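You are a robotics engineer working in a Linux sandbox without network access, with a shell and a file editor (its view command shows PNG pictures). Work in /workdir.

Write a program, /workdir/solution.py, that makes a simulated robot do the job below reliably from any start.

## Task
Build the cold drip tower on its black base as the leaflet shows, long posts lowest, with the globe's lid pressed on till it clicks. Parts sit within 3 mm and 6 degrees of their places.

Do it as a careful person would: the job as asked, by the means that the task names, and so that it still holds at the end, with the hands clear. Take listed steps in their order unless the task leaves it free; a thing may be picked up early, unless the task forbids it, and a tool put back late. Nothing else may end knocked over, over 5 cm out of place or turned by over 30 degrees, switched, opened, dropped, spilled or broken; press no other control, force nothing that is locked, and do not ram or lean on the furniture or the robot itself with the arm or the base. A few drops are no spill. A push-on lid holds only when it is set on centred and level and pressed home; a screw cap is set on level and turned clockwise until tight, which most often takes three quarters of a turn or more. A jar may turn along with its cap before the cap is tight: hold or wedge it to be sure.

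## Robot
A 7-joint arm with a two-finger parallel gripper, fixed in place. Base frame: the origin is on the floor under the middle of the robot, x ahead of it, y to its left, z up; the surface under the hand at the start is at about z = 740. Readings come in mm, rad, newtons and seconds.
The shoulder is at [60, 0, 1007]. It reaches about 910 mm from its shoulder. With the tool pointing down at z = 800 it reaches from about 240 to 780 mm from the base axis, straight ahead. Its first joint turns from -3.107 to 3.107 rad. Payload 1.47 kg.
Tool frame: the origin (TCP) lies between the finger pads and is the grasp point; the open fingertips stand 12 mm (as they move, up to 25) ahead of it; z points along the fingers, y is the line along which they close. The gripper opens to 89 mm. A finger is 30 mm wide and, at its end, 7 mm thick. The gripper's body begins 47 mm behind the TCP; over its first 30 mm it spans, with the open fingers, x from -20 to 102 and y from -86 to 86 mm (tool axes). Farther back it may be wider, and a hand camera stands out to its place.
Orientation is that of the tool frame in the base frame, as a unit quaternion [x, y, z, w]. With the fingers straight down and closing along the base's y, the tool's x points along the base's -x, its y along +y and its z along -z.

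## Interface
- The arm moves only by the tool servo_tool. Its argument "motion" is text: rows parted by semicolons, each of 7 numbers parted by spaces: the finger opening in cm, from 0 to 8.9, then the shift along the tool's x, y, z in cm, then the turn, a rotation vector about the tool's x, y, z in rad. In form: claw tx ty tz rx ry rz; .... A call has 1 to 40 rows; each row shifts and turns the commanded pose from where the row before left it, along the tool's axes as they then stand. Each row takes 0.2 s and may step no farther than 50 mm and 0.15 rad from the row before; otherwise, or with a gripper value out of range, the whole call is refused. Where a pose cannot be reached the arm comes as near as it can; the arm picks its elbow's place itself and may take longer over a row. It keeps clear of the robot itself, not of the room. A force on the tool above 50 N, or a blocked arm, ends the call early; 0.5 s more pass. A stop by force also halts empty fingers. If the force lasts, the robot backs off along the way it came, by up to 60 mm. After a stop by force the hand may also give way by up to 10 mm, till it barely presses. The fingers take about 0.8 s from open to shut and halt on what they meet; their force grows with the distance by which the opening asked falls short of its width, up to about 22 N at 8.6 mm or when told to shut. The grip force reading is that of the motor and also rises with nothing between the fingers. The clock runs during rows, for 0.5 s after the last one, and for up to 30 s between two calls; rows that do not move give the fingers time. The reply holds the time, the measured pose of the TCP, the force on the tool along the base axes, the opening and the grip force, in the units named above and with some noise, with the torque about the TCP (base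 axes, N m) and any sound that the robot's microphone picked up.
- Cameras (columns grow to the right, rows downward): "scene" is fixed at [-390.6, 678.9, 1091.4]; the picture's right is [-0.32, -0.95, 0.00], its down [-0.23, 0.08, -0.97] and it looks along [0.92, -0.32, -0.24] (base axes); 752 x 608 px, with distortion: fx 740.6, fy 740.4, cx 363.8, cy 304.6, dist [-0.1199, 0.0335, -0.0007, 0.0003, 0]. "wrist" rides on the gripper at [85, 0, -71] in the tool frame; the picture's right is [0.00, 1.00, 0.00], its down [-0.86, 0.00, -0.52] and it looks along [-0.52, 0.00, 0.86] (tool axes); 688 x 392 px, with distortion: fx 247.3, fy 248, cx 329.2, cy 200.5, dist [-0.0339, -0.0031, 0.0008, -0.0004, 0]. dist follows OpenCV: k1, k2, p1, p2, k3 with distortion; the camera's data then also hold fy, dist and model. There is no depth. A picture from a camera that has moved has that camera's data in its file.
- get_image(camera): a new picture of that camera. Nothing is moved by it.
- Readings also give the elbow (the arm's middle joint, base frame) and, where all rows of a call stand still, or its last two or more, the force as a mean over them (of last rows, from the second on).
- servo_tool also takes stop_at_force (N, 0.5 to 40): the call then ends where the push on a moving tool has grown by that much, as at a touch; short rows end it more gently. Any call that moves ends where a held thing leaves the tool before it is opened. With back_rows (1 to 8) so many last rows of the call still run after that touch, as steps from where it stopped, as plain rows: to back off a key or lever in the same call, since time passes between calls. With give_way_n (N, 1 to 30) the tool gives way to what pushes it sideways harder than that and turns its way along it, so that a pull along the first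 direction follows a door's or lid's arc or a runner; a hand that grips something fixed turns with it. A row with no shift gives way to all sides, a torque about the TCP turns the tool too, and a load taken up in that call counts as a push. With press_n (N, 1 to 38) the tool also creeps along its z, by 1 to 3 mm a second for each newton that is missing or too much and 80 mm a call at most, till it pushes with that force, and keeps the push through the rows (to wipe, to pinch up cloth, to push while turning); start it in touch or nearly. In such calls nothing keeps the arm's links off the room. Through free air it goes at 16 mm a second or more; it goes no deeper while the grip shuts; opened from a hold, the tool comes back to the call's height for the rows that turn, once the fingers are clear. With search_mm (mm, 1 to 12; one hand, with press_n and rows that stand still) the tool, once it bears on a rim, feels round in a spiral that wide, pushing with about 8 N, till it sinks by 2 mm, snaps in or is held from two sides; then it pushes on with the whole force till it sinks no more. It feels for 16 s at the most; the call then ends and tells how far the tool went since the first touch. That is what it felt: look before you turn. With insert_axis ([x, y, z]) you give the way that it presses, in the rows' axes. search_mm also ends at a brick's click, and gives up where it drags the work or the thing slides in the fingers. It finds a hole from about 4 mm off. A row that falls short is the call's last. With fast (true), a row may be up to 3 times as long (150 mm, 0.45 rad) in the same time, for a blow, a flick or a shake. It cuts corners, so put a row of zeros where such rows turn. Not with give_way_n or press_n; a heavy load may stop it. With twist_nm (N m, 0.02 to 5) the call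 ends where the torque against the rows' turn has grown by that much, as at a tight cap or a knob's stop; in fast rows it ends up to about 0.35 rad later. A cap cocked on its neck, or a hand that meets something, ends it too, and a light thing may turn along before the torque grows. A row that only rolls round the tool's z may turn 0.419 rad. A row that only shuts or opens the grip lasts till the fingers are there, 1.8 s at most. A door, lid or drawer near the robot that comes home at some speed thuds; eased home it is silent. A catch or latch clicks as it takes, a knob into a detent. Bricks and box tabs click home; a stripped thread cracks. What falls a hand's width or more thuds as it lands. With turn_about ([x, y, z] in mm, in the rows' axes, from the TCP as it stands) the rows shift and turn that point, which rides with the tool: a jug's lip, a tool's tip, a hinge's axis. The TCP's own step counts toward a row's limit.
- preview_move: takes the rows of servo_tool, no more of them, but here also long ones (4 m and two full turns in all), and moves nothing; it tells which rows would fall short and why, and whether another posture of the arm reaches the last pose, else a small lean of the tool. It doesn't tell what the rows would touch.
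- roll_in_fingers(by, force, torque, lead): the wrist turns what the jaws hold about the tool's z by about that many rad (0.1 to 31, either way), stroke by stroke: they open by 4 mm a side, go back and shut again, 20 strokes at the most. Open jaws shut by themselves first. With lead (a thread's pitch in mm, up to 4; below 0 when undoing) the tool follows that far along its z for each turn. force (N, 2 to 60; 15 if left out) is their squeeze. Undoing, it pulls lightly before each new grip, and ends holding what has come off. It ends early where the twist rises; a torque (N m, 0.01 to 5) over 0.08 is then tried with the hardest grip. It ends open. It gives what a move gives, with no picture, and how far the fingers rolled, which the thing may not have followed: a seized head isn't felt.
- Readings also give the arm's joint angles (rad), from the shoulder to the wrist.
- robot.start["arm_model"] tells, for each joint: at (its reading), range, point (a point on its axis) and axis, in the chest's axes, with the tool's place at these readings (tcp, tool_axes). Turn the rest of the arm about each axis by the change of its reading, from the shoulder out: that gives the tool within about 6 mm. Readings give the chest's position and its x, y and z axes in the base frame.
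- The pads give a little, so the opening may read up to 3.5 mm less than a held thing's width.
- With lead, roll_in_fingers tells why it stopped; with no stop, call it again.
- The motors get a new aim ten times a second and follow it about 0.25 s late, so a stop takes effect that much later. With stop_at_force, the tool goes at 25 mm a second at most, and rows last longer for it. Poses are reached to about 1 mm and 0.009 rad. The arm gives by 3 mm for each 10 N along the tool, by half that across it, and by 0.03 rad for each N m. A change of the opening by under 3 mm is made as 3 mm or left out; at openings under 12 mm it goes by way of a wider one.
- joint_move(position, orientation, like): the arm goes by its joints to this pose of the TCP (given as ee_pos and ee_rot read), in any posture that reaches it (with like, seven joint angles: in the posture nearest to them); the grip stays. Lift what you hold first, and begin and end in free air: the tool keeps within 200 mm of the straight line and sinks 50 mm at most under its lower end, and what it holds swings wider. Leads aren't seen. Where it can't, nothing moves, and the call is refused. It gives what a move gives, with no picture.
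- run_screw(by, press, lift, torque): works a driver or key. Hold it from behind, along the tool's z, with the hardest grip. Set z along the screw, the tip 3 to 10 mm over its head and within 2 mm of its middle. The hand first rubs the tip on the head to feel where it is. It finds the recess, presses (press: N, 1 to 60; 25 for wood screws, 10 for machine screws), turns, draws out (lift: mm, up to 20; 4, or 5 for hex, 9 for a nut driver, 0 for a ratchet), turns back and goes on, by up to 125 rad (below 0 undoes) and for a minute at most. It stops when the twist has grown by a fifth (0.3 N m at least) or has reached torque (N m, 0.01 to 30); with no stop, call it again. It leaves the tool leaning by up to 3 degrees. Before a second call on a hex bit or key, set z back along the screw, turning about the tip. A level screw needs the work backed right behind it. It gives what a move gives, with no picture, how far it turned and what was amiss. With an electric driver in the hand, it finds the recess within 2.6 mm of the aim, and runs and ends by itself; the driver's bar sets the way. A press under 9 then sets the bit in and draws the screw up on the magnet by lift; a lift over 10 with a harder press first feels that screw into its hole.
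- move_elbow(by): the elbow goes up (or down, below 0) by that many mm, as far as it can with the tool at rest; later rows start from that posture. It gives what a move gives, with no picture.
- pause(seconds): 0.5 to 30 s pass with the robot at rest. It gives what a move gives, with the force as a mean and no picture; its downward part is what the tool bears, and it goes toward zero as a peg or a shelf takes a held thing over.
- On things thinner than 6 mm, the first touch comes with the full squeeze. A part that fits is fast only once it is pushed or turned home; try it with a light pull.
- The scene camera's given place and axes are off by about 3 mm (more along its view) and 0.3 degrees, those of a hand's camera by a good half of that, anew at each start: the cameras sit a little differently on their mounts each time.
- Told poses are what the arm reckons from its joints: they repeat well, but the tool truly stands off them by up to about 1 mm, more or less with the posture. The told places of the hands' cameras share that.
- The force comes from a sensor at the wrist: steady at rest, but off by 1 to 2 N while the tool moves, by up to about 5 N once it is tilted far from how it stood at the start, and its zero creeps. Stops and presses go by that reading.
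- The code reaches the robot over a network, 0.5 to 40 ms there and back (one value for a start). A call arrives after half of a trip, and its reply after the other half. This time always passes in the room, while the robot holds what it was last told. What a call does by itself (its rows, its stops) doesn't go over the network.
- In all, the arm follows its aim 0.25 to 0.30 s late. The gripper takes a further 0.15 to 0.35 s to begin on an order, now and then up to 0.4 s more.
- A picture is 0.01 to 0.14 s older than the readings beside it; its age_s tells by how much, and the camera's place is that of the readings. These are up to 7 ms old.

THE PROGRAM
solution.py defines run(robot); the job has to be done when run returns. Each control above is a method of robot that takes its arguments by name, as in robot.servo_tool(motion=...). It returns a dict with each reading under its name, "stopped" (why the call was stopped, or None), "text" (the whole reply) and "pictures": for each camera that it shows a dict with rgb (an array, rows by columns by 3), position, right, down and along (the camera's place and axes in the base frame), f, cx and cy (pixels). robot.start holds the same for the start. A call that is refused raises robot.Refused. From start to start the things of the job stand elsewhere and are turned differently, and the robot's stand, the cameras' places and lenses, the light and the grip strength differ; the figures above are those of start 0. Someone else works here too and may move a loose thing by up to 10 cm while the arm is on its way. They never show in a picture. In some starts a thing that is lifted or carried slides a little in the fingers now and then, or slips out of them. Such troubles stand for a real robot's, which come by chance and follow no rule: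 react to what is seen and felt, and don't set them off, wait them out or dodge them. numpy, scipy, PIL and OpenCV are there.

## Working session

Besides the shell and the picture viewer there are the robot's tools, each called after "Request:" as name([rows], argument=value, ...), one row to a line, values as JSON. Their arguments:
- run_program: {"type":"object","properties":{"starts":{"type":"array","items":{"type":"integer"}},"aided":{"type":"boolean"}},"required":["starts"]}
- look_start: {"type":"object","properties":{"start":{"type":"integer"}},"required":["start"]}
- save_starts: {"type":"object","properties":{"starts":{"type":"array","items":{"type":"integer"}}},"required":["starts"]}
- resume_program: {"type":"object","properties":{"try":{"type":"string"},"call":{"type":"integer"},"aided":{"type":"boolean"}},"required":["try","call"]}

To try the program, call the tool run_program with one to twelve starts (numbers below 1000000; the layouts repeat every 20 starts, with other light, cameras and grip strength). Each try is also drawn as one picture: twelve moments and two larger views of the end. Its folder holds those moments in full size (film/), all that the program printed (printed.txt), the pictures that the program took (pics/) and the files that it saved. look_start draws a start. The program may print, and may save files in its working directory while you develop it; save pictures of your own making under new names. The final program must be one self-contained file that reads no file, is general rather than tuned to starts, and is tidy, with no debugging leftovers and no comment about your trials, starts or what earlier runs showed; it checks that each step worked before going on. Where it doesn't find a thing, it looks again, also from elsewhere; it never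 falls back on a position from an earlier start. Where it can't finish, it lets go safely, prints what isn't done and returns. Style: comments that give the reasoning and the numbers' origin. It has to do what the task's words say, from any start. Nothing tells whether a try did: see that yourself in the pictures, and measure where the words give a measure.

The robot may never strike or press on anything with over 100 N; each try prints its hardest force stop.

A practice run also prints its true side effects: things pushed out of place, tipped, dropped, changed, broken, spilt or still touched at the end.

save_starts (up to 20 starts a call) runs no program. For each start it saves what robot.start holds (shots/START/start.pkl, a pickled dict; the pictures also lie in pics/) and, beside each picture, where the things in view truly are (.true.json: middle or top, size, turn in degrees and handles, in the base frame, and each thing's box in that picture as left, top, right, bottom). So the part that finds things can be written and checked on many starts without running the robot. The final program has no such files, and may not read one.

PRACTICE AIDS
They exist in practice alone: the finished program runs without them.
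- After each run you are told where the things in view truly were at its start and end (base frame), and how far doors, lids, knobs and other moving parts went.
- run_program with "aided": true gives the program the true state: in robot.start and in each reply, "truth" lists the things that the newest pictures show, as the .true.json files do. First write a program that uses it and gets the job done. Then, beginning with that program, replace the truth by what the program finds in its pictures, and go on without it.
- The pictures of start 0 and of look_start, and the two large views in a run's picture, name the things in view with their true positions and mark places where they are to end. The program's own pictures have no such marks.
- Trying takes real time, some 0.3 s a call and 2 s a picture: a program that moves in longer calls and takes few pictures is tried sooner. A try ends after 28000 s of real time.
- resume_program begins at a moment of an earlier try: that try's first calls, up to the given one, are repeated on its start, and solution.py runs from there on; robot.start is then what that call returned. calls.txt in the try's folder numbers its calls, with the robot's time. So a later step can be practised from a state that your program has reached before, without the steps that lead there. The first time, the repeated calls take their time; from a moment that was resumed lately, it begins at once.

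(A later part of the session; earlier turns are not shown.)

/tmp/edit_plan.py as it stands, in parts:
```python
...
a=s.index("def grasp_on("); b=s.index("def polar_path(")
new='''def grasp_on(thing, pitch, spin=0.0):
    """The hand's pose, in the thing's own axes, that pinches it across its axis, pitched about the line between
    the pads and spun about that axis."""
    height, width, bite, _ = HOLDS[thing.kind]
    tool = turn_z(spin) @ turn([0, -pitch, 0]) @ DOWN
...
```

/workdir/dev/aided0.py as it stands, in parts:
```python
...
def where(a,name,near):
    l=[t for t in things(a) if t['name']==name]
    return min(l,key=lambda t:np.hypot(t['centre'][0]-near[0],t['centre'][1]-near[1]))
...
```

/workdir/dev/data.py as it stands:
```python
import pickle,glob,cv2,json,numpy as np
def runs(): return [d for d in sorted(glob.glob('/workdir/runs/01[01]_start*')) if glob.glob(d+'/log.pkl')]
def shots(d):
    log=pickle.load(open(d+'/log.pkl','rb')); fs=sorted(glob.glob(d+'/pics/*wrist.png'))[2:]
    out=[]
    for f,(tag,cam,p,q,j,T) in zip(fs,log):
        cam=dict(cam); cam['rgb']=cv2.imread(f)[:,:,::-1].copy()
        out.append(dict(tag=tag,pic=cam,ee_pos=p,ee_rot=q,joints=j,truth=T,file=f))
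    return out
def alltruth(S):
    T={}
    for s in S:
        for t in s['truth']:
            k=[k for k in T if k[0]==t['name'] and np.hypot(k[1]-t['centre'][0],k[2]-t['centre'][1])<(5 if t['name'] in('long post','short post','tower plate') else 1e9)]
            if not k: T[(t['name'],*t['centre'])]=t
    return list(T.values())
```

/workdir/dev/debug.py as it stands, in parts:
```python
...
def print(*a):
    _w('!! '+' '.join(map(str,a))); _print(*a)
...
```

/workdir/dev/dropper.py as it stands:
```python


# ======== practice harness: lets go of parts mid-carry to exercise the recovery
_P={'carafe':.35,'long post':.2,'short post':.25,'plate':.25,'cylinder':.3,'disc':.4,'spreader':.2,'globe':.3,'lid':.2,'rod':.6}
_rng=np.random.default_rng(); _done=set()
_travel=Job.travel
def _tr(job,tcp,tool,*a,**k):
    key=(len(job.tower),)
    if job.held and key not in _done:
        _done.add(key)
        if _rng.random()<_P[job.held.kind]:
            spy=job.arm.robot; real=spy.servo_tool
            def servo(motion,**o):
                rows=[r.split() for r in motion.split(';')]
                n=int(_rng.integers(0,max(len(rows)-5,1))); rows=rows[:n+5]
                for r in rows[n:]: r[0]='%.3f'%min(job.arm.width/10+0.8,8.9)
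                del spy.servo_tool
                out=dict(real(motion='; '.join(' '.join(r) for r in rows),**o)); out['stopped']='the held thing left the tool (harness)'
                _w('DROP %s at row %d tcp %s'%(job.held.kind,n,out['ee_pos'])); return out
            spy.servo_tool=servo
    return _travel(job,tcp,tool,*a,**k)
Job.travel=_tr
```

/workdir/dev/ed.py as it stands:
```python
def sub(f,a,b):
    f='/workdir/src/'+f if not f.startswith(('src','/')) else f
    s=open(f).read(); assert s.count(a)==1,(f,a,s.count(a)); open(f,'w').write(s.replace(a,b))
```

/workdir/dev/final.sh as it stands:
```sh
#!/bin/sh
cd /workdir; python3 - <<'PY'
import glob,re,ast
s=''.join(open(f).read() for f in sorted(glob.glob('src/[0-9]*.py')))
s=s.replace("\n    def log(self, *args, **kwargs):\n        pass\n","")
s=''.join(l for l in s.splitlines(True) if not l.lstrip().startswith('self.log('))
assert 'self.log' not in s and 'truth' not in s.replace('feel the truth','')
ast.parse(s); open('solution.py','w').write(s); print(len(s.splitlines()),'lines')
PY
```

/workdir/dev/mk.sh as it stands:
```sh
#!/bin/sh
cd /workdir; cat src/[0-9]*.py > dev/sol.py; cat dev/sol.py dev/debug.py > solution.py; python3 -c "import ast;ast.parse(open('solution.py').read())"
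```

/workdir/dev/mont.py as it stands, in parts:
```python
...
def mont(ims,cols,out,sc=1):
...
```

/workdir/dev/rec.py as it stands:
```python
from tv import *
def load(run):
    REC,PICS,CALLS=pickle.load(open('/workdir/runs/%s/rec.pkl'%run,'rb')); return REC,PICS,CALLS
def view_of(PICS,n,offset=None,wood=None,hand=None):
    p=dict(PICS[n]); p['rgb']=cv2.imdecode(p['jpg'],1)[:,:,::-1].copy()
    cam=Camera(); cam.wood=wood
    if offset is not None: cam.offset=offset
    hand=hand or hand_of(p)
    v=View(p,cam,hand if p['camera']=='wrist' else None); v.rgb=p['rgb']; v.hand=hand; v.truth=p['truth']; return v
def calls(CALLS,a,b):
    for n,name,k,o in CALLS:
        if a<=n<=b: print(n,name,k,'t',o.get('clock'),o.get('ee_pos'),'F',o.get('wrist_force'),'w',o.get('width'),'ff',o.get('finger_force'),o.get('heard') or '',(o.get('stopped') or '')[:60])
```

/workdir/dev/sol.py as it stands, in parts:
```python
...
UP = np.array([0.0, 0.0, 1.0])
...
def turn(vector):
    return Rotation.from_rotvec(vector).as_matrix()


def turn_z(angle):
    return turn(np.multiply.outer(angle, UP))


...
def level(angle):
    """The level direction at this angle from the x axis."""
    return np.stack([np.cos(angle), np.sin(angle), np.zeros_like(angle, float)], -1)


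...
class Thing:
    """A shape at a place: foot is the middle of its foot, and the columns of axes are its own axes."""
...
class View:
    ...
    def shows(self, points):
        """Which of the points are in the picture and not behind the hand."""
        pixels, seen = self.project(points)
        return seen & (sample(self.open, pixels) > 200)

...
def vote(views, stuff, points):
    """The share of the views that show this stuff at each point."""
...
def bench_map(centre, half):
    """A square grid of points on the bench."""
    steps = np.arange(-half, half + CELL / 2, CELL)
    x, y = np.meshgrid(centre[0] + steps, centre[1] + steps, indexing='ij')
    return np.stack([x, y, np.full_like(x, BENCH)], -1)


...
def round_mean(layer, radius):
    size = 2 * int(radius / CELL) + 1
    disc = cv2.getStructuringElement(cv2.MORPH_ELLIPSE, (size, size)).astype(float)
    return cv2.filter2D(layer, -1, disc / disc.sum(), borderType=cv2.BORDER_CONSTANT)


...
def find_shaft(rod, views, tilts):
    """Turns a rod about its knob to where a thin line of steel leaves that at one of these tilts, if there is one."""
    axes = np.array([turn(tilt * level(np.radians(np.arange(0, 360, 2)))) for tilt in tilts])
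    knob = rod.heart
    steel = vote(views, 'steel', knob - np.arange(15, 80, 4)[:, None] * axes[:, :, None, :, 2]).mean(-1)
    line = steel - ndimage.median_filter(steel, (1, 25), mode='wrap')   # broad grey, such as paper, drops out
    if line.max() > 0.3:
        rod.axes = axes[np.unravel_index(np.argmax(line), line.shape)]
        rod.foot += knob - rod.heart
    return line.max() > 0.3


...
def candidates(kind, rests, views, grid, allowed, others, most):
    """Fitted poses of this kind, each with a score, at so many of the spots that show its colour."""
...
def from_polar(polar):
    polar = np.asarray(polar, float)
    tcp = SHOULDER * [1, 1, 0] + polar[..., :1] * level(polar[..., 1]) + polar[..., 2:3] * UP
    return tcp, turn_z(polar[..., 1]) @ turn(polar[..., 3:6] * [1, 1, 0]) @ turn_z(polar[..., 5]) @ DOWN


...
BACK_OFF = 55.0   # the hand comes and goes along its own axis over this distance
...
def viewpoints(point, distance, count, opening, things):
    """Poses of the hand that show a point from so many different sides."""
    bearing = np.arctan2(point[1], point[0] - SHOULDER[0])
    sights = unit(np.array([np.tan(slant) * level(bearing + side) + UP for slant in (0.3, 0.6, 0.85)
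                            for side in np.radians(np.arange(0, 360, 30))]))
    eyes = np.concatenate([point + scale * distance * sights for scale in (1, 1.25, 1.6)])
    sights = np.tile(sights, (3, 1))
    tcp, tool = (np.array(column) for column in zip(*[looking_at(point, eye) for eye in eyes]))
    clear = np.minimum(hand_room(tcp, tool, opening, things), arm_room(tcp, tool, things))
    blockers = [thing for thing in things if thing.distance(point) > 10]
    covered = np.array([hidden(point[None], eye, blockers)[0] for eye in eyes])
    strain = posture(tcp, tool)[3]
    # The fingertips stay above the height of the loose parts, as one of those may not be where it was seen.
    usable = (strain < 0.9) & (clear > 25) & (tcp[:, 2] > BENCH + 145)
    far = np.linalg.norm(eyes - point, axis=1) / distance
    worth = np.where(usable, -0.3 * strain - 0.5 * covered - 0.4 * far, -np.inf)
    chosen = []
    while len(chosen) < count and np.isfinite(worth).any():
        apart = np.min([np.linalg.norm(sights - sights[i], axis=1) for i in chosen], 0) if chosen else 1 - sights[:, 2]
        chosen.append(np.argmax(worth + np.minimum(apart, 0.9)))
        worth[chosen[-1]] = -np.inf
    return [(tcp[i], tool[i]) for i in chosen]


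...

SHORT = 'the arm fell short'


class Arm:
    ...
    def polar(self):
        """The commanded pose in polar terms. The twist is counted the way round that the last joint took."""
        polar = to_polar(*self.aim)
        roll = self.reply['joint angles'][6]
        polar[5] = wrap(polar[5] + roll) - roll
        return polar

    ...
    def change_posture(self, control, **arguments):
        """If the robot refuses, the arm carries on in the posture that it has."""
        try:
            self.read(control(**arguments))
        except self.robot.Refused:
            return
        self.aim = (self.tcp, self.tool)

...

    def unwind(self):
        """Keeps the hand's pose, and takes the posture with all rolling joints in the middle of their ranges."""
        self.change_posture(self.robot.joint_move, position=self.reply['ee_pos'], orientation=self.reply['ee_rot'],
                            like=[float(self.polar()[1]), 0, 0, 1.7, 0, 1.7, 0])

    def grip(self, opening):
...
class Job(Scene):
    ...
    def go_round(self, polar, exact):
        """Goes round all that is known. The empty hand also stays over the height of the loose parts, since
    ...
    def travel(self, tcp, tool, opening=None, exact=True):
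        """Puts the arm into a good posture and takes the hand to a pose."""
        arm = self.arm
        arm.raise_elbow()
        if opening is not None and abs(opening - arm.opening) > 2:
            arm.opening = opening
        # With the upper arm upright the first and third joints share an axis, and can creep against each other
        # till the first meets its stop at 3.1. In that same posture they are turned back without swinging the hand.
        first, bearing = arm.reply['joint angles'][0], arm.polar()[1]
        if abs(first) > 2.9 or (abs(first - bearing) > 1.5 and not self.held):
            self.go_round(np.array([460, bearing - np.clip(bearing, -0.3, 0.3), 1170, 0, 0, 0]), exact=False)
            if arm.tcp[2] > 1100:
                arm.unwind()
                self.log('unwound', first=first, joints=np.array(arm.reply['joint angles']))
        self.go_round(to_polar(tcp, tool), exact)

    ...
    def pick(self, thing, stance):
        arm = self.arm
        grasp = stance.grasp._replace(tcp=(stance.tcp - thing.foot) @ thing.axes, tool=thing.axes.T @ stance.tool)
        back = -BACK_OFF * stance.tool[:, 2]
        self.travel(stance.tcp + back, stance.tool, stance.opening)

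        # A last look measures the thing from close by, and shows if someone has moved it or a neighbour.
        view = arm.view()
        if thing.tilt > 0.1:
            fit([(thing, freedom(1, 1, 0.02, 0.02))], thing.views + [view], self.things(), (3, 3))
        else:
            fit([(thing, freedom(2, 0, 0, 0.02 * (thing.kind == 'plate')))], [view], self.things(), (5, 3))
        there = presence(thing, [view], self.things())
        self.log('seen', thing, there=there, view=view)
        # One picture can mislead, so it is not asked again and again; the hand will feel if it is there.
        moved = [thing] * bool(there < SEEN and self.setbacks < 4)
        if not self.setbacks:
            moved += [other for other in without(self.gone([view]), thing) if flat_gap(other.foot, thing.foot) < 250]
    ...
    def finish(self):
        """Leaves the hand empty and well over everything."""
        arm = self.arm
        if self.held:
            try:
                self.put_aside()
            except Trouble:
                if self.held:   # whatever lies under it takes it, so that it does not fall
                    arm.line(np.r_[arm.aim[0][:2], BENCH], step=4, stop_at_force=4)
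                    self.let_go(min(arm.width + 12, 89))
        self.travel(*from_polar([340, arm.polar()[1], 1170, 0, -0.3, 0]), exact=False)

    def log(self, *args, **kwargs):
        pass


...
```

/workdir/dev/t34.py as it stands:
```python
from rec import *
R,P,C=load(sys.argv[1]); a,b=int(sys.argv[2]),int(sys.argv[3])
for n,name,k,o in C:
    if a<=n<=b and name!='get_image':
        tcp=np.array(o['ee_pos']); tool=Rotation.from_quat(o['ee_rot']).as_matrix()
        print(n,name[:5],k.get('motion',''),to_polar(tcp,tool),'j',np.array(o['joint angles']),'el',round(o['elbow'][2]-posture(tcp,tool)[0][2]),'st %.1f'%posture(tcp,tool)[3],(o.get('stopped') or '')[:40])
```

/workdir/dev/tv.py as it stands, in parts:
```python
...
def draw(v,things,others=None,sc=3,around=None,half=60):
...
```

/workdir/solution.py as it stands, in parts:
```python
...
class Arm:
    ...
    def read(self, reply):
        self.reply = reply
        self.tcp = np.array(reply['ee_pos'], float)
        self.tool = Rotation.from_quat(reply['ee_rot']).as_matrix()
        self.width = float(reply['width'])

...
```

```bash
cd /workdir/dev; python3 t34.py 021_start251 236 277; sed -n 85,106p ../runs/021_start251/log.txt | cut -c1-200
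```

```text
236 servo 12 [ 349.59    0.66 1079.2     0.     -0.3     0.  ] j [ 0.45 -0.69  0.15  2.4   0.13  1.14 -0.12] el -2 st 0.0 
238 servo 12 [ 350.3     1.18 1079.7    -0.     -0.3    -0.  ] j [ 0.74 -0.73  0.32  2.4   0.28  1.16 -0.24] el -9 st 0.0 
240 servo 13 [ 569.62    1.33 1079.5    -0.     -0.5     0.  ] j [ 0.69 -0.07  0.62  1.97  0.06  0.73 -0.04] el 0 st 0.0 
242 servo 12 [ 570.46    0.99 1079.9     0.     -0.5    -0.  ] j [ 0.52 -0.06  0.46  1.97  0.05  0.73 -0.03] el -1 st 0.0 
244 servo 12 [ 568.79    0.66 1079.9     0.     -0.5     0.  ] j [ 0.36 -0.06  0.29  1.98  0.03  0.72 -0.02] el 0 st 0.0 
246 servo 12 [ 569.7     0.33 1080.2    -0.     -0.5    -0.  ] j [ 0.2  -0.06  0.13  1.97  0.01  0.73 -0.  ] el -1 st 0.0 
248 servo 11 [ 570.      0.03 1080.1     0.     -0.5     0.  ] j [ 0.05 -0.05 -0.02  1.97  0.    0.73 -0.01] el -1 st 0.0 
250 servo 14 [743.03   0.3  968.3    0.25  -0.42  -0.06] j [ 0.14  0.69  0.15  1.23  0.24  0.83 -0.14] el 0 st 0.1 
252 servo 16 [589.43   0.56 929.7   -0.56  -0.95  -0.04] j [ 1.96  1.01 -1.51  2.34 -0.65 -0.28  1.21] el -127 st 0.7 
254 move_  [589.17   0.56 929.7   -0.56  -0.95  -0.04] j [ 1.66  0.65 -0.81  2.18  1.25 -0.48 -0.78] el -68 st 0.7 
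255 servo 9 [628.69   0.5  993.1   -0.36  -0.78   0.02] j [ 0.9   0.47 -0.17  1.54  2.31 -0.6  -2.32] el -42 st 0.3 
257 move_  [628.74   0.5  993.2   -0.36  -0.78   0.02] j [ 0.9   0.47 -0.17  1.54  2.31 -0.6  -2.32] el -42 st 0.3 
258 servo 15 [ 350.08    0.46 1079.7    -0.     -0.3     0.  ] j [ 0.83 -0.19 -0.3   1.88  3.06 -1.15 -3.05] el 38 st 0.0 
260 servo 12 [ 350.38    0.98 1081.1     0.     -0.3    -0.  ] j [ 1.75 -0.23 -0.61  1.88  2.95 -1.16 -2.94] el 36 st 0.0 
262 servo 12 [ 351.09    1.5  1080.5     0.     -0.3    -0.01] j [ 2.57 -0.29 -0.82  1.88  2.84 -1.18 -2.82] el 31 st 0.0 
264 servo 13 [ 416.66    1.54 1081.     -0.     -0.36   -0.01] j [ 3.05 -0.06 -1.45  1.69  3.05 -1.1  -3.05] el 10 st 0.0 
266 servo 12 [ 416.06    1.53 1081.8     0.     -0.36   -0.  ] j [ 3.04 -0.07 -1.44  1.69  3.04 -1.1  -3.05] el 10 st 0.0 
267 servo 12 [ 417.82    1.53 1081.9    -0.     -0.36   -0.01] j [ 3.07 -0.04 -1.5   1.68  3.08 -1.1  -3.08] el 10 st 0.0 
269 servo 12 [ 417.11    1.52 1083.      0.     -0.36   -0.  ] j [ 3.06 -0.05 -1.49  1.68  3.07 -1.1  -3.08] el 10 st 0.0 
270 servo 16 [ 420.47    1.5  1082.7    -0.     -0.37   -0.01] j [ 3.08 -0.04 -1.53  1.68  3.08 -1.09 -3.08] el 10 st 0.0 
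272 servo 12 [ 420.02    1.5  1083.6     0.     -0.37   -0.  ] j [ 3.08 -0.04 -1.53  1.68  3.07 -1.09 -3.08] el 10 st 0.0 
273 servo 21 [ 421.68    1.47 1082.6     0.     -0.38   -0.01] j [ 3.01 -0.07 -1.47  1.69  3.05 -1.08 -3.05] el 10 st 0.0 
275 servo 12 [ 421.67    1.47 1084.1     0.     -0.38   -0.01] j [ 3.   -0.07 -1.46  1.68  3.05 -1.09 -3.04] el 10 st 0.0 
276 servo 25 [ 425.      1.43 1084.2     0.     -0.39   -0.01] j [ 3.05 -0.09 -1.52  1.68  3.01 -1.08 -3.02] el 8 st 0.0 
  194 checked plate seated 0.58 astray 0.66 ERR[ 0.1  3.5 -0. ] tilt 0/0 yaw -0.3 TRIAL ERR[-1.2  2.6 -0. ] tilt 1/0 yaw -0.4
194 plan cylinder cost 0.88 polar [521.9  -0.1 801.    0.5  -0.1   0.5] opening 73.70 aside None cam [-2.8 -0.9  1.4] t 390.90 cpu 53.69
  196 seen cylinder there 0.36 ERR[-0.  -0.4 -2.1] tilt 36/37
  199 gripped cylinder  F[ 0.3 -0.2  0.4] w53.6
  201 hold cylinder slide -2.00 swing 0.00 there 0.41 ERR[ 0.6 -0.6 -1.4] tilt 36/37 TRIAL ERR[ 0.6 -0.6 -1.4] tilt 36/37
  203 hold cylinder slide -2.00 swing 0.00 there 0.47 ERR[-0.   0.2 -1.7] tilt 0/1 TRIAL ERR[-0.   0.2 -1.7] tilt 0/1
  203 tower plate support 0.51 moved [-0.4 -2.4  0. ] ERR[ 0.1  3.5 -0. ] tilt 0/0 yaw -0.3 TRIAL ERR[-0.4  1.1 -0. ] tilt 0/0 yaw -0.3
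  208 touch cylinder left [ 0.1 -0.5 -1.7] F[ 0.3 -0.3 -0.5] w53.6
  211 checked cylinder seated 0.40 astray 0.40 ERR[-0.4  1.  -0. ] tilt 0/0 TRIAL ERR[-0.5  1.3  0.2] tilt 0/0
211 plan disc cost 4.36 polar [658.6   0.6 791.7   0.    0.    1.6] opening 25.70 aside None cam [-1.3 -0.9  1.4] t 429.20 cpu 55.93
  213 seen disc there 0.64 ERR[ 0.6 -0.7  0.5] tilt 0/0
  216 gripped disc  F[0.3 0.5 1.8] w12.1
  218 hold disc slide 2.00 swing 0.00 there 0.39 ERR[ 2.2 -2.2 -0.5] tilt 0/10 TRIAL ERR[ 2.2 -2.2 -0.5] tilt 0/10
DROP disc at row 1 tcp [574.2, 374.6, 1017.9]
!! Setback: the disc slipped out of the fingers while on the way
  233 tower plate support 0.47 moved [0.3 0.1 0. ] ERR[-0.4  1.1 -0. ] tilt 0/0 yaw -0.3 TRIAL ERR[-0.1  1.2 -0. ] tilt 0/0 yaw -0.3
  233 checked cylinder seated 0.41 astray 0.44 ERR[-0.1  1.1 -0. ] tilt 0/0 TRIAL ERR[-1.8  1.5 -0.4] tilt 2/0
  249 found short post score 0.69 at [198.2 617.9 791. ] ERR[-0.8  1.9  0. ] tilt 0/0
  249 found disc score 0.32 at [838.  303.3 754.1] ERR[ 333.  -123.7    0.1] tilt 122/119
!! Setback: there is no way to take the disc
  277 found disc score 0.37 at [707.9 420.3 791.7] ERR[202.9  -6.7  37.7] tilt 0/119
277 plan disc cost 3.77 polar [766.9   0.6 825.4  -0.   -0.4  -0.1] opening 31.70 aside None cam [-1.3 -0.9  1.4] t 556.50 cpu 80.19
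```

```bash
cd /workdir/runs; grep -l "blocked" */log.txt */printed.txt */calls.txt 2>/dev/null | head -20; grep -c unwound 021*/log.txt; head -5 018_start200/calls.txt | cut -c1-200; cat 018*/printed.txt | sort | uniq -c | sort -rn
```

```text
021_start242/log.txt
021_start242/printed.txt
021_start240/log.txt:0
021_start241/log.txt:0
021_start242/log.txt:2
021_start243/log.txt:1
021_start244/log.txt:0
021_start245/log.txt:1
021_start246/log.txt:8
021_start247/log.txt:2
021_start248/log.txt:1
021_start249/log.txt:0
021_start250/log.txt:1
021_start251/log.txt:0
1 1.0 s servo_tool
2 7.0 s servo_tool
3 7.0 s get_image
4 9.8 s servo_tool
5 9.8 s get_image
     11 The tower is built.
      5 Setback: no plate is to be seen
      3 Setback: there is no way to take the plate
      3 Setback: the short post slipped out of the fingers while on the way
      3 Setback: the globe did not go into its place
      2 Setback: the disc did not go into its place
      1 Setback: the spreader slipped out of the fingers while on the way
      1 Setback: the spreader slipped out of the fingers while lifting it
      1 Setback: the short post did not go into its place
      1 Setback: the plate slipped out of the fingers while on the way
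      1 Setback: the long post slid 28 mm in the fingers
      1 Setback: the fingers shut to 0 mm at the short post
      1 Setback: the fingers shut to 0 mm at the disc
      1 Not done. Not on the tower: plate, globe, lid, rod. The lid has not clicked.
```

```bash
cd /workdir/dev; cat t30.py; cat ends.py; cat tv.py; grep -n "DROP rod" -A22 ../runs/021_start242/log.txt | cut -c1-200
```

```text
from drops import *
for pat in ('020_start231','021_start240','021_start244','021_start251'):
  for run,kind,ks,views,known,point,t in cases(pat):
    if kind!='disc' or t['tilt']<90: continue
    R,P,C=load(run); r=R[-1]
    c=np.array(t['centre'],float)
    allv=[view_of(P,k,r['offset'],r['wood']) for k in sorted(P) if k>=ks[0]][:15]
    L=[k for k in known if k.kind=='leaflet']
    for vs,grid in ((allv[:4],bench_map(point,200)),(allv[7:15],bench_map([520,200],450))):
        own=[v.ignoring(L) for v in vs]
        ok=np.ones(grid.shape[:2],bool)
        for l in L:
            q=(grid-l.foot)@turn_z(l.yaw); ok&=q[...,1]<0
        ok&=np.linalg.norm(grid-c,axis=-1)<330
        f=fallen_discs(own,grid[ok],known)
        print(run,[(round(x.score,2),round(likeness(x,own,known),2),round(np.linalg.norm(x.middle-c)),round(np.degrees(x.tilt))) for x in f],'|',[(round(x.score,2),round(np.linalg.norm(x.middle-c)),round(np.degrees(x.tilt))) for x in find_parts(['disc'],vs,grid,ok,known,True)])
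# crops round a point from the wrist pictures after a call number
import sys; from rec import *
def crops(run,point,after,n=4,half=70,sc=2,things=()):
    REC,PICS,CALLS=load(run); ims=[]
    off,wood=REC[-1]['offset'],REC[-1]['wood']
    for k in sorted(PICS):
        if k<=after: continue
        v=view_of(PICS,k,off,wood)
        if v.shows(np.array(point,float)[None])[0] and np.linalg.norm(v.pose()[0]-point)<420:
            im=draw(v,list(things),sc=sc,around=np.array(point,float),half=half); cv2.putText(im,'%s %d'%(run[-3:],k),(3,14),0,.5,(255,0,0),1); ims.append(im)
            if len(ims)==n: break
    while len(ims)<n: ims.append(np.zeros((2*half*sc,2*half*sc,3),np.uint8))
    return ims
def lastdrop(run):
    L=open('/workdir/runs/%s/log.txt'%run).read().splitlines(); i=max(i for i,l in enumerate(L) if l.startswith('DROP'))
    for l in L[i::-1]:
        t=l.split()
        if t and t[0].isdigit(): return int(t[0])+1
if __name__=='__main__':
    ims=[]
    for s,p in [(220,[180,537,759]),(222,[723,394,771]),(224,[264,519,759]),(233,[575,198,768])]:
        r='020_start%d'%s; ims+=crops(r,p,lastdrop(r))
    mont(ims,4,'/tmp/v/a.png'); ims=[]
    for s,p in [(221,[402,383,795]),(231,[490,357,754]),(232,[457,303,764]),(223,[517,182,749])]:
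        r='020_start%d'%s; ims+=crops(r,p,lastdrop(r))
    mont(ims,4,'/tmp/v/b.png')
import sys; sys.path.insert(0,'/workdir/dev')
from data import *; from sol import *; from mont import mont
np.set_printoptions(precision=2,suppress=True,linewidth=170)
NAMES={'tower base':'base','small carafe':'carafe','long post':'long post','short post':'short post','tower plate':'plate','grounds cylinder':'cylinder','filter disc':'disc','drip spreader':'spreader','water globe':'globe','globe lid':'lid','drip valve rod':'rod'}
RC=np.array([[0,1,0],[-0.8572,0,-0.515],[-0.515,0,0.8572]])
def hand_of(p,w=88.8):
    R=Rotation.from_matrix(np.array([p['right'],p['down'],p['along']]).T@RC).as_matrix(); return np.array(p['position'])-R@[85,0,-71.],R,w
def mkviews(pics,cam=None,w=88.8):
    cam=cam or Camera()
    if cam.wood is None: cam.wood=np.median([View(p,cam).wood for p in pics[:3]],0)
    V=[View(p,cam,hand_of(p,w)) for p in pics]
    for v,p in zip(V,pics): v.rgb=p['rgb']
    return V
def thing_of(t):
    k=NAMES[t['name']]; H=SHAPES[k].height
    x=Thing(k,[t['centre'][0],t['centre'][1],t['foot_top_z'][0]],turn_z(np.radians(t['yaw']+90))); x.t=t; return x
def loadpic(f):
    p=json.load(open(f[:-4]+'.json')); p['rgb']=cv2.imread(f)[:,:,::-1].copy(); return p
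def draw(v,things,others=None,sc=3,around=None,half=60):
    im=cv2.resize(v.rgb[:,:,::-1],None,fx=sc,fy=sc,interpolation=cv2.INTER_CUBIC).copy()
    cs,_=cv2.findContours(v.open,cv2.RETR_LIST,cv2.CHAIN_APPROX_SIMPLE); cv2.drawContours(im,[c*sc for c in cs],-1,(255,128,0),1)
    for t in things:
        if isinstance(t.shape,Block):
            c=np.array([[x,y,z] for x in(-1,1) for y in(-1,1) for z in(0,2)])*t.shape.half
            for i in range(8):
                for j in range(i):
                    if bin(i^j).count('1')==1:
                        uv,ok=v.project(t.place(np.linspace(c[i],c[j],40)))
                        for p in uv[ok]: cv2.circle(im,tuple(((p+.5)*sc).astype(int).tolist()),1,(255,0,255),-1)
            continue
        if not v.project(t.middle,margin=-40)[1]: continue
        e=Edges(t,v,things if others is None else others,3); uv=v.project(e.points)[0]; s=e.pull(np.zeros(len(uv)),1.0)[1]
        for p,q in zip(uv,s): cv2.circle(im,tuple(((p+.5)*sc).astype(int).tolist()),1,(0,int(255*min(1,q*1.5)),int(255*(1-min(1,q*1.5)))),-1)
    if around is not None:
        u=((v.project(around)[0])*sc).astype(int); im=cv2.getRectSubPix(im,(2*half*sc,2*half*sc),(float(u[0]),float(u[1])))
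    return im
228:DROP rod at row 16 tcp [489.8, 407.7, 1162.3]
229-!! Setback: the rod slipped out of the fingers while on the way
230-  522 unwound  first 2.64 joints [ 2.3 -0.  -2.1  1.4 -0.   1.7  0. ]
231-  531 tower plate support 0.44 moved [ 0.3 -0.3  0. ] ERR[-0.2  0.7  0. ] tilt 0/0 yaw -0.1 TRIAL ERR[0.1 0.4 0. ] tilt 0/0 yaw -0.2
232-  531 checked lid seated 0.66 astray 0.74 ERR[ 0.3  0.8 -1. ] tilt 0/0 TRIAL ERR[-0.4  0.6  0.8] tilt 2/0
233-!! Setback: no rod is to be seen
234-!! Setback: no rod is to be seen
235-!! Setback: no rod is to be seen
236-!! Setback: no rod is to be seen
237-!! Setback: no rod is to be seen
238-!! Setback: no rod is to be seen
239-!! Setback: no rod is to be seen
240-!! Setback: no rod is to be seen
241-!! Not done. Not on the tower: rod.
242-real time 2089 cpu 112
```

```bash
cd /workdir/dev; cat ed.py; python3 - <<'E'
from ed import sub
sub('50_arm.py','''    def unwind(self):
        """Keeps the hand's pose, and takes the posture with all rolling joints in the middle of their ranges."""
        self.change_posture(self.robot.joint_move, position=self.reply['ee_pos'], orientation=self.reply['ee_rot'],
                            like=[float(self.polar()[1]), 0, 0, 1.7, 0, 1.7, 0])
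''','''    def unwind(self, bearing):
        """Goes by the joints to a high pose with all rolling joints in the middle of their ranges. The upper arm
        leans a little there, so that the pose itself sets the first joint."""
        tcp, tool = from_polar([520, bearing, HIGH, 0, 0, 0])
        self.change_posture(self.robot.joint_move, position=tcp.tolist(), like=[bearing, 0.24, 0, 1.15, 0, 1.75, 0],
                            orientation=Rotation.from_matrix(tool).as_quat().tolist())
''')
sub('50_arm.py',"SHORT = 'the arm fell short'\n","SHORT = 'the arm fell short'\nHIGH = 1170.0   # at this height the hand is well over the whole tower, which ends at 1050, and over the leaflet\n")
sub('60_job.py','''        # With the upper arm upright the first and third joints share an axis, and can creep against each other
        # till the first meets its stop at 3.1. In that same posture they are turned back without swinging the hand.
        first, bearing = arm.reply['joint angles'][0], arm.polar()[1]
        if abs(first) > 2.9 or (abs(first - bearing) > 1.5 and not self.held):
            self.go_round(np.array([460, bearing - np.clip(bearing, -0.3, 0.3), 1170, 0, 0, 0]), exact=False)
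            if arm.tcp[2] > 1100:
                arm.unwind()
                self.log('unwound', first=first, joints=np.array(arm.reply['joint angles']))
''','''        # Rolling joints that come to share an axis can creep against each other till one meets its stop at 3.1.
        # They are turned back where the upper arm stands upright, since that hardly swings the hand.
        joints, bearing = arm.reply['joint angles'], arm.polar()[1]
        if abs(joints[0]) > 2.9 or (max(abs(joints[0] - bearing), abs(joints[4]) - 0.7) > 1.5 and not self.held):
            bearing = float(bearing - np.clip(bearing, -0.3, 0.3))
            self.go_round(np.array([460, bearing, HIGH, 0, 0, 0]), exact=False)
            if arm.tcp[2] < HIGH - 20:   # straight up it goes even with those joints at their stops
                arm.line(np.r_[arm.tcp[:2], HIGH])
            if arm.tcp[2] > HIGH - 50:
                arm.unwind(bearing)
                self.log('unwound', was=np.array(joints), joints=np.array(arm.reply['joint angles']))
''')
sub('60_job.py',"[340, arm.polar()[1], 1170, 0, -0.3, 0]","[340, arm.polar()[1], HIGH, 0, -0.3, 0]")
sub('40_plan.py',"worth = np.where(usable, -0.3 * strain - 0.5 * covered - 0.4 * far, -np.inf)","worth = np.where(usable, -2.5 * strain - 0.5 * covered - 0.4 * far, -np.inf)")
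sub('60_job.py','''        back = -BACK_OFF * stance.tool[:, 2]
        self.travel(stance.tcp + back, stance.tool, stance.opening)
''','''        back = -BACK_OFF * stance.tool[:, 2]
        try:
            self.travel(stance.tcp + back, stance.tool, stance.opening)
        except Trouble:
            self.failed.append(stance)
            raise
''')
E
cd ..; cat src/[0-9]*.py > dev/sol.py; cd dev; cat > t35.py <<'E'
from rec import *
R,P,C=load('021_start242'); r=R[-1]
known=[Thing(*t) for t in r['things']]
print([(k.kind,k.foot) for k in known if k.kind in('leaflet','rack')])
ks=[k for k in sorted(P) if k>531]
t=[t for k in ks for t in (P[k]['truth']['things'] if isinstance(P[k]['truth'],dict) else P[k]['truth']) if t['name']=='drip valve rod'][-1]; print(t)
c=np.array(t['centre'],float)
vs=[view_of(P,k,r['offset'],r['wood']) for k in ks[:8]]
g=bench_map(c,60)
for h in (5,9,14): 
    v=vote(vs,'brass',g+h*UP); i=np.unravel_index(np.argmax(round_mean(v,8.8)),v.shape); print(h,g[i],round_mean(v,8.8).max())
L=[k for k in known if k.kind=='leaflet'][0]; print((g[i]-L.foot)@turn_z(L.yaw))
f=candidates('rod',[(86,0)],vs,g,np.ones(g.shape[:2],bool),known,4); print([(x.score,x.middle,x.axis) for x in f])
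rod=Thing('rod',g[i]+9*UP-89*UP)
knob=rod.heart
axes = np.array([turn(tilt * level(np.radians(np.arange(0, 360, 2)))) for tilt in [1.5]])
steel = vote(vs, 'steel', knob - np.arange(15, 80, 4)[:, None] * axes[:, :, None, :, 2]).mean(-1)
line = steel - ndimage.median_filter(steel, (1, 25), mode='wrap'); j=np.argmax(line); print(line.max(),steel.max(),axes[0,j,:,2])
ims=[draw(v,[L],sc=4,around=c,half=45) for v in vs if v.shows(c[None])[0]]
mont(ims,4,'/tmp/v/a.png')
E
python3 t35.py
```

```text
def sub(f,a,b):
    f='/workdir/src/'+f if not f.startswith(('src','/')) else f
    s=open(f).read(); assert s.count(a)==1,(f,a,s.count(a)); open(f,'w').write(s.replace(a,b))
[('leaflet', array([829.16, 357.37, 740.  ])), ('rack', array([620.37, 259.06, 740.  ]))]
{'name': 'drip valve rod', 'centre': [712.0, 418.0, 746.0], 'size': [18.0, 18.0, 96.0], 'yaw': -90.0, 'tilt': 85, 'foot_top_z': [732.0, 761.0]}
5 [676. 418. 740.] 0.7371641527535666
9 [672. 418. 740.] 0.7769558127510637
14 [672. 418. 740.] 0.7147913932307203
[-152.79  -70.94    0.  ]
[]
0.27196766210305234 0.37445533769087147 [-1.   -0.03  0.07]
```

View /tmp/v/a.png

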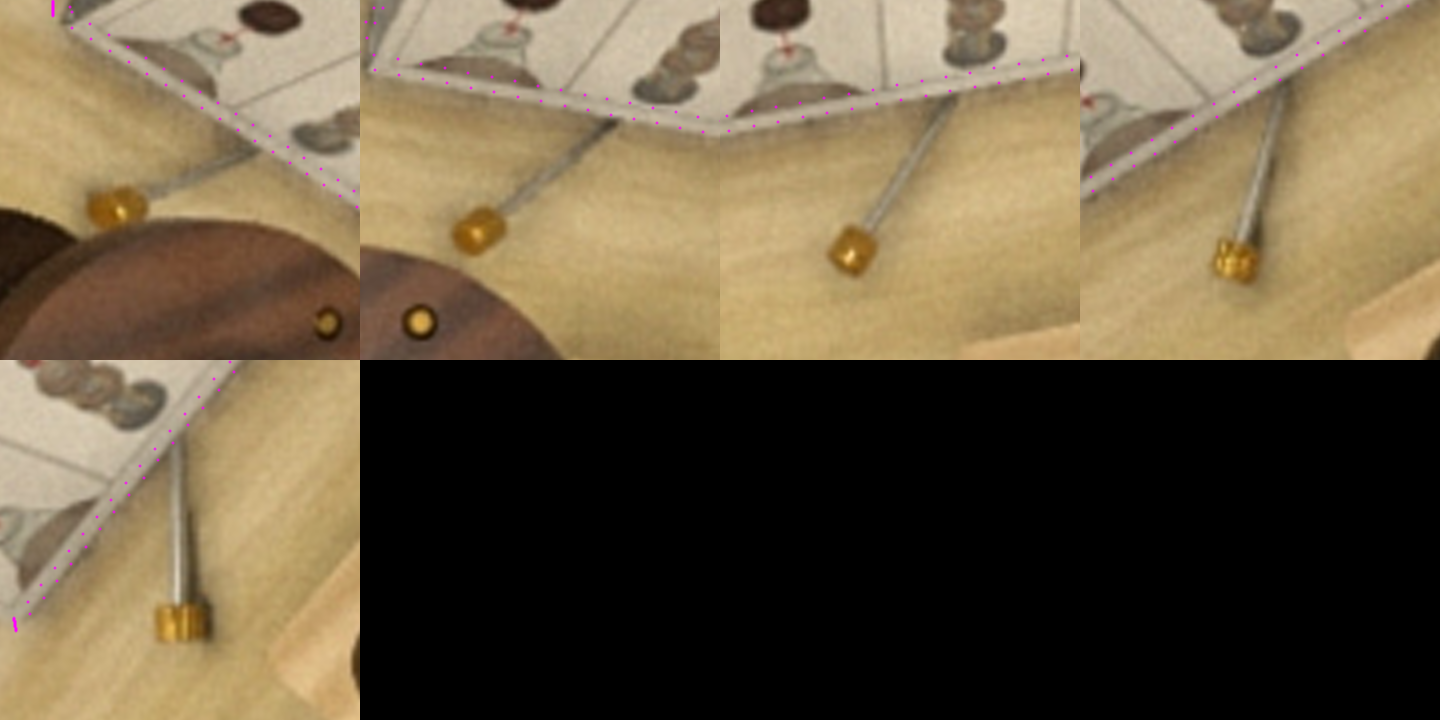

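```bash
cd /workdir/dev; cat drops.py; python3 - <<'E'
from ed import sub
sub('30_find.py','''    if line.max() > 0.3:
        rod.axes''','''    if line.max() > 0.18:
        rod.axes''')
sub('30_find.py',"    return line.max() > 0.3\n","    return line.max() > 0.18\n")
E
cd ..; cat src/[0-9]*.py > dev/sol.py; cd dev; python3 t35.py | tail -2; python3 drops.py '02[01]_start*' rod
```

```text
# the look-again after each drop, as offline cases
from rec import *
import glob,re,os
def cases(pattern):
    for run in sorted(glob.glob('/workdir/runs/'+pattern)):
        if not os.path.exists(run+'/rec.pkl'): continue
        run=run.split('/')[-1]; L=open('/workdir/runs/%s/log.txt'%run).read()
        kinds=re.findall(r'Setback: the (.*) slipped out',L)
        if not kinds: continue
        R,P,C=load(run)
        ends=[]; last=0
        for l in L.splitlines():
            t=l.split()
            if t and t[0].isdigit(): last=int(t[0])
            if 'slipped out' in l: ends.append(last)
        for kind,n in zip(kinds,ends):
            r=[r for r in R if r['pic']<=n][-1]
            ks=[k for k in sorted(P) if k>n][:7]
            views=[view_of(P,k,r['offset'],r['wood']) for k in ks]
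            known=[Thing(*t) for t in r['things']]
            hand=[o for m,_,_,o in C if m>n and 'ee_pos' in o][0]
            tr=[t for v in views for t in (v.truth['things'] if isinstance(v.truth,dict) else v.truth or []) if NAMES.get(t['name'])==kind and not any(k.kind==kind and np.linalg.norm(k.middle-t['centre'])<8 for k in known)]
            yield run,kind,ks,views,known,np.r_[hand['ee_pos'][:2],760],(tr[-1] if tr else None)
if __name__=='__main__':
    import time
    for run,kind,ks,views,known,point,t in cases(sys.argv[1]):
        if len(sys.argv)>2 and not re.search(sys.argv[2],kind): continue
        grid=bench_map(point,200); t0=time.time()
        f=find_parts([kind],views[:4],grid,np.ones(grid.shape[:2],bool),known,True)
        print(run,ks[0],kind,'true',t and (t['centre'],t['tilt']),'moved %.0f'%flat_gap(point,t['centre']) if t else '','|',*['%.2f err %s tilt %.0f'%(x.score,(x.middle-(t['centre'] if t else 0)).round(),np.degrees(x.tilt)) for x in f],'%.0fs'%(time.time()-t0),flush=True)
[(np.float64(0.5435892995530752), array([713.93, 419.28, 747.  ]), array([-1.  , -0.03,  0.07])), (np.float64(0.5435892995530752), array([713.93, 419.28, 747.  ]), array([-1.  , -0.03,  0.07]))]
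0.27196766210305234 0.37445533769087147 [-1.   -0.03  0.07]
020_start232 383 rod true ([457.0, 303.0, 764.0], 89) moved 33 | 0.57 err [-3.  2. -1.] tilt 87 0s
021_start242 516 rod true ([712.0, 418.0, 746.0], 85) moved 222 | 0s
021_start249 446 rod true ([628.0, 108.0, 746.0], 86) moved 20 | 0.55 err [ 1. -0.  1.] tilt 85 0s
```

```bash
cd /workdir; cat > dev/lint.py <<'E'
import sys,symtable,builtins,ast,re
src=open(sys.argv[1]).read(); ns={}; exec(compile(src,'s','exec'),ns)
used=set()
def walk(t):
    for s in t.get_symbols():
        if s.is_global() and s.is_referenced():
            used.add(s.get_name())
            if s.get_name() not in ns and not hasattr(builtins,s.get_name()): print('undefined',s.get_name(),'in',t.get_name())
        if t.get_type()=='function' and s.is_local() and not s.is_referenced() and not s.get_name().startswith(('_','.')) and not any(s.get_name() in c.get_identifiers() for c in t.get_children()): print('unused local',s.get_name(),'in',t.get_name())
    for c in t.get_children(): walk(c)
walk(symtable.symtable(src,'s','exec'))
print('unused globals',[n for n in ns if n not in used and not n.startswith('__') and n!='run'])
tree=ast.parse(src); attrs={n.attr for n in ast.walk(tree) if isinstance(n,ast.Attribute) and isinstance(n.ctx,ast.Load)}
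print('unused methods',[f.name for c in tree.body if isinstance(c,ast.ClassDef) for f in c.body if isinstance(f,ast.FunctionDef) and f.name not in attrs and not f.name.startswith('__')])
print('unread attrs',{n.attr for n in ast.walk(tree) if isinstance(n,ast.Attribute) and isinstance(n.ctx,ast.Store)}-attrs)
print('long',[i+1 for i,l in enumerate(src.splitlines()) if len(l)>120])
E
sh dev/final.sh; python3 dev/lint.py solution.py
sed -i "s/^_P=.*/_P={'carafe':.2,'long post':.1,'short post':.15,'plate':.2,'cylinder':.25,'disc':.6,'spreader':.2,'globe':.3,'lid':.2,'rod':.6}/" dev/dropper.py
sh dev/mk.sh; cat dev/dropper.py >> solution.py; python3 -c "
import runpy; ns=runpy.run_path('solution.py'); print(ns['Job'].travel)"
```

```text
2023 lines
unused local gone in without
unused local front in hand_blocks
unused local back in hand_blocks
unused local x in hand_blocks
unused local end in hand_blocks
unused local tcp in __init__
unused local tool in __init__
unused local thing in search
unused local leans in leaning_plate
unused local group in find_parts
unused local angle in template
unused local tilt in plan_move
unused local swept in lying_on
unused local bearing in viewpoints
unused local blockers in viewpoints
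unused local bound in move_aside
unused local done in places_aside
unused local rim in bare_spots
unused local bearing in look_from
unused local height in look_from
unused local over in survey
unused globals []
unused methods []
unread attrs set()
long []
<function _tr at 0x7ffab80d9f80>
```

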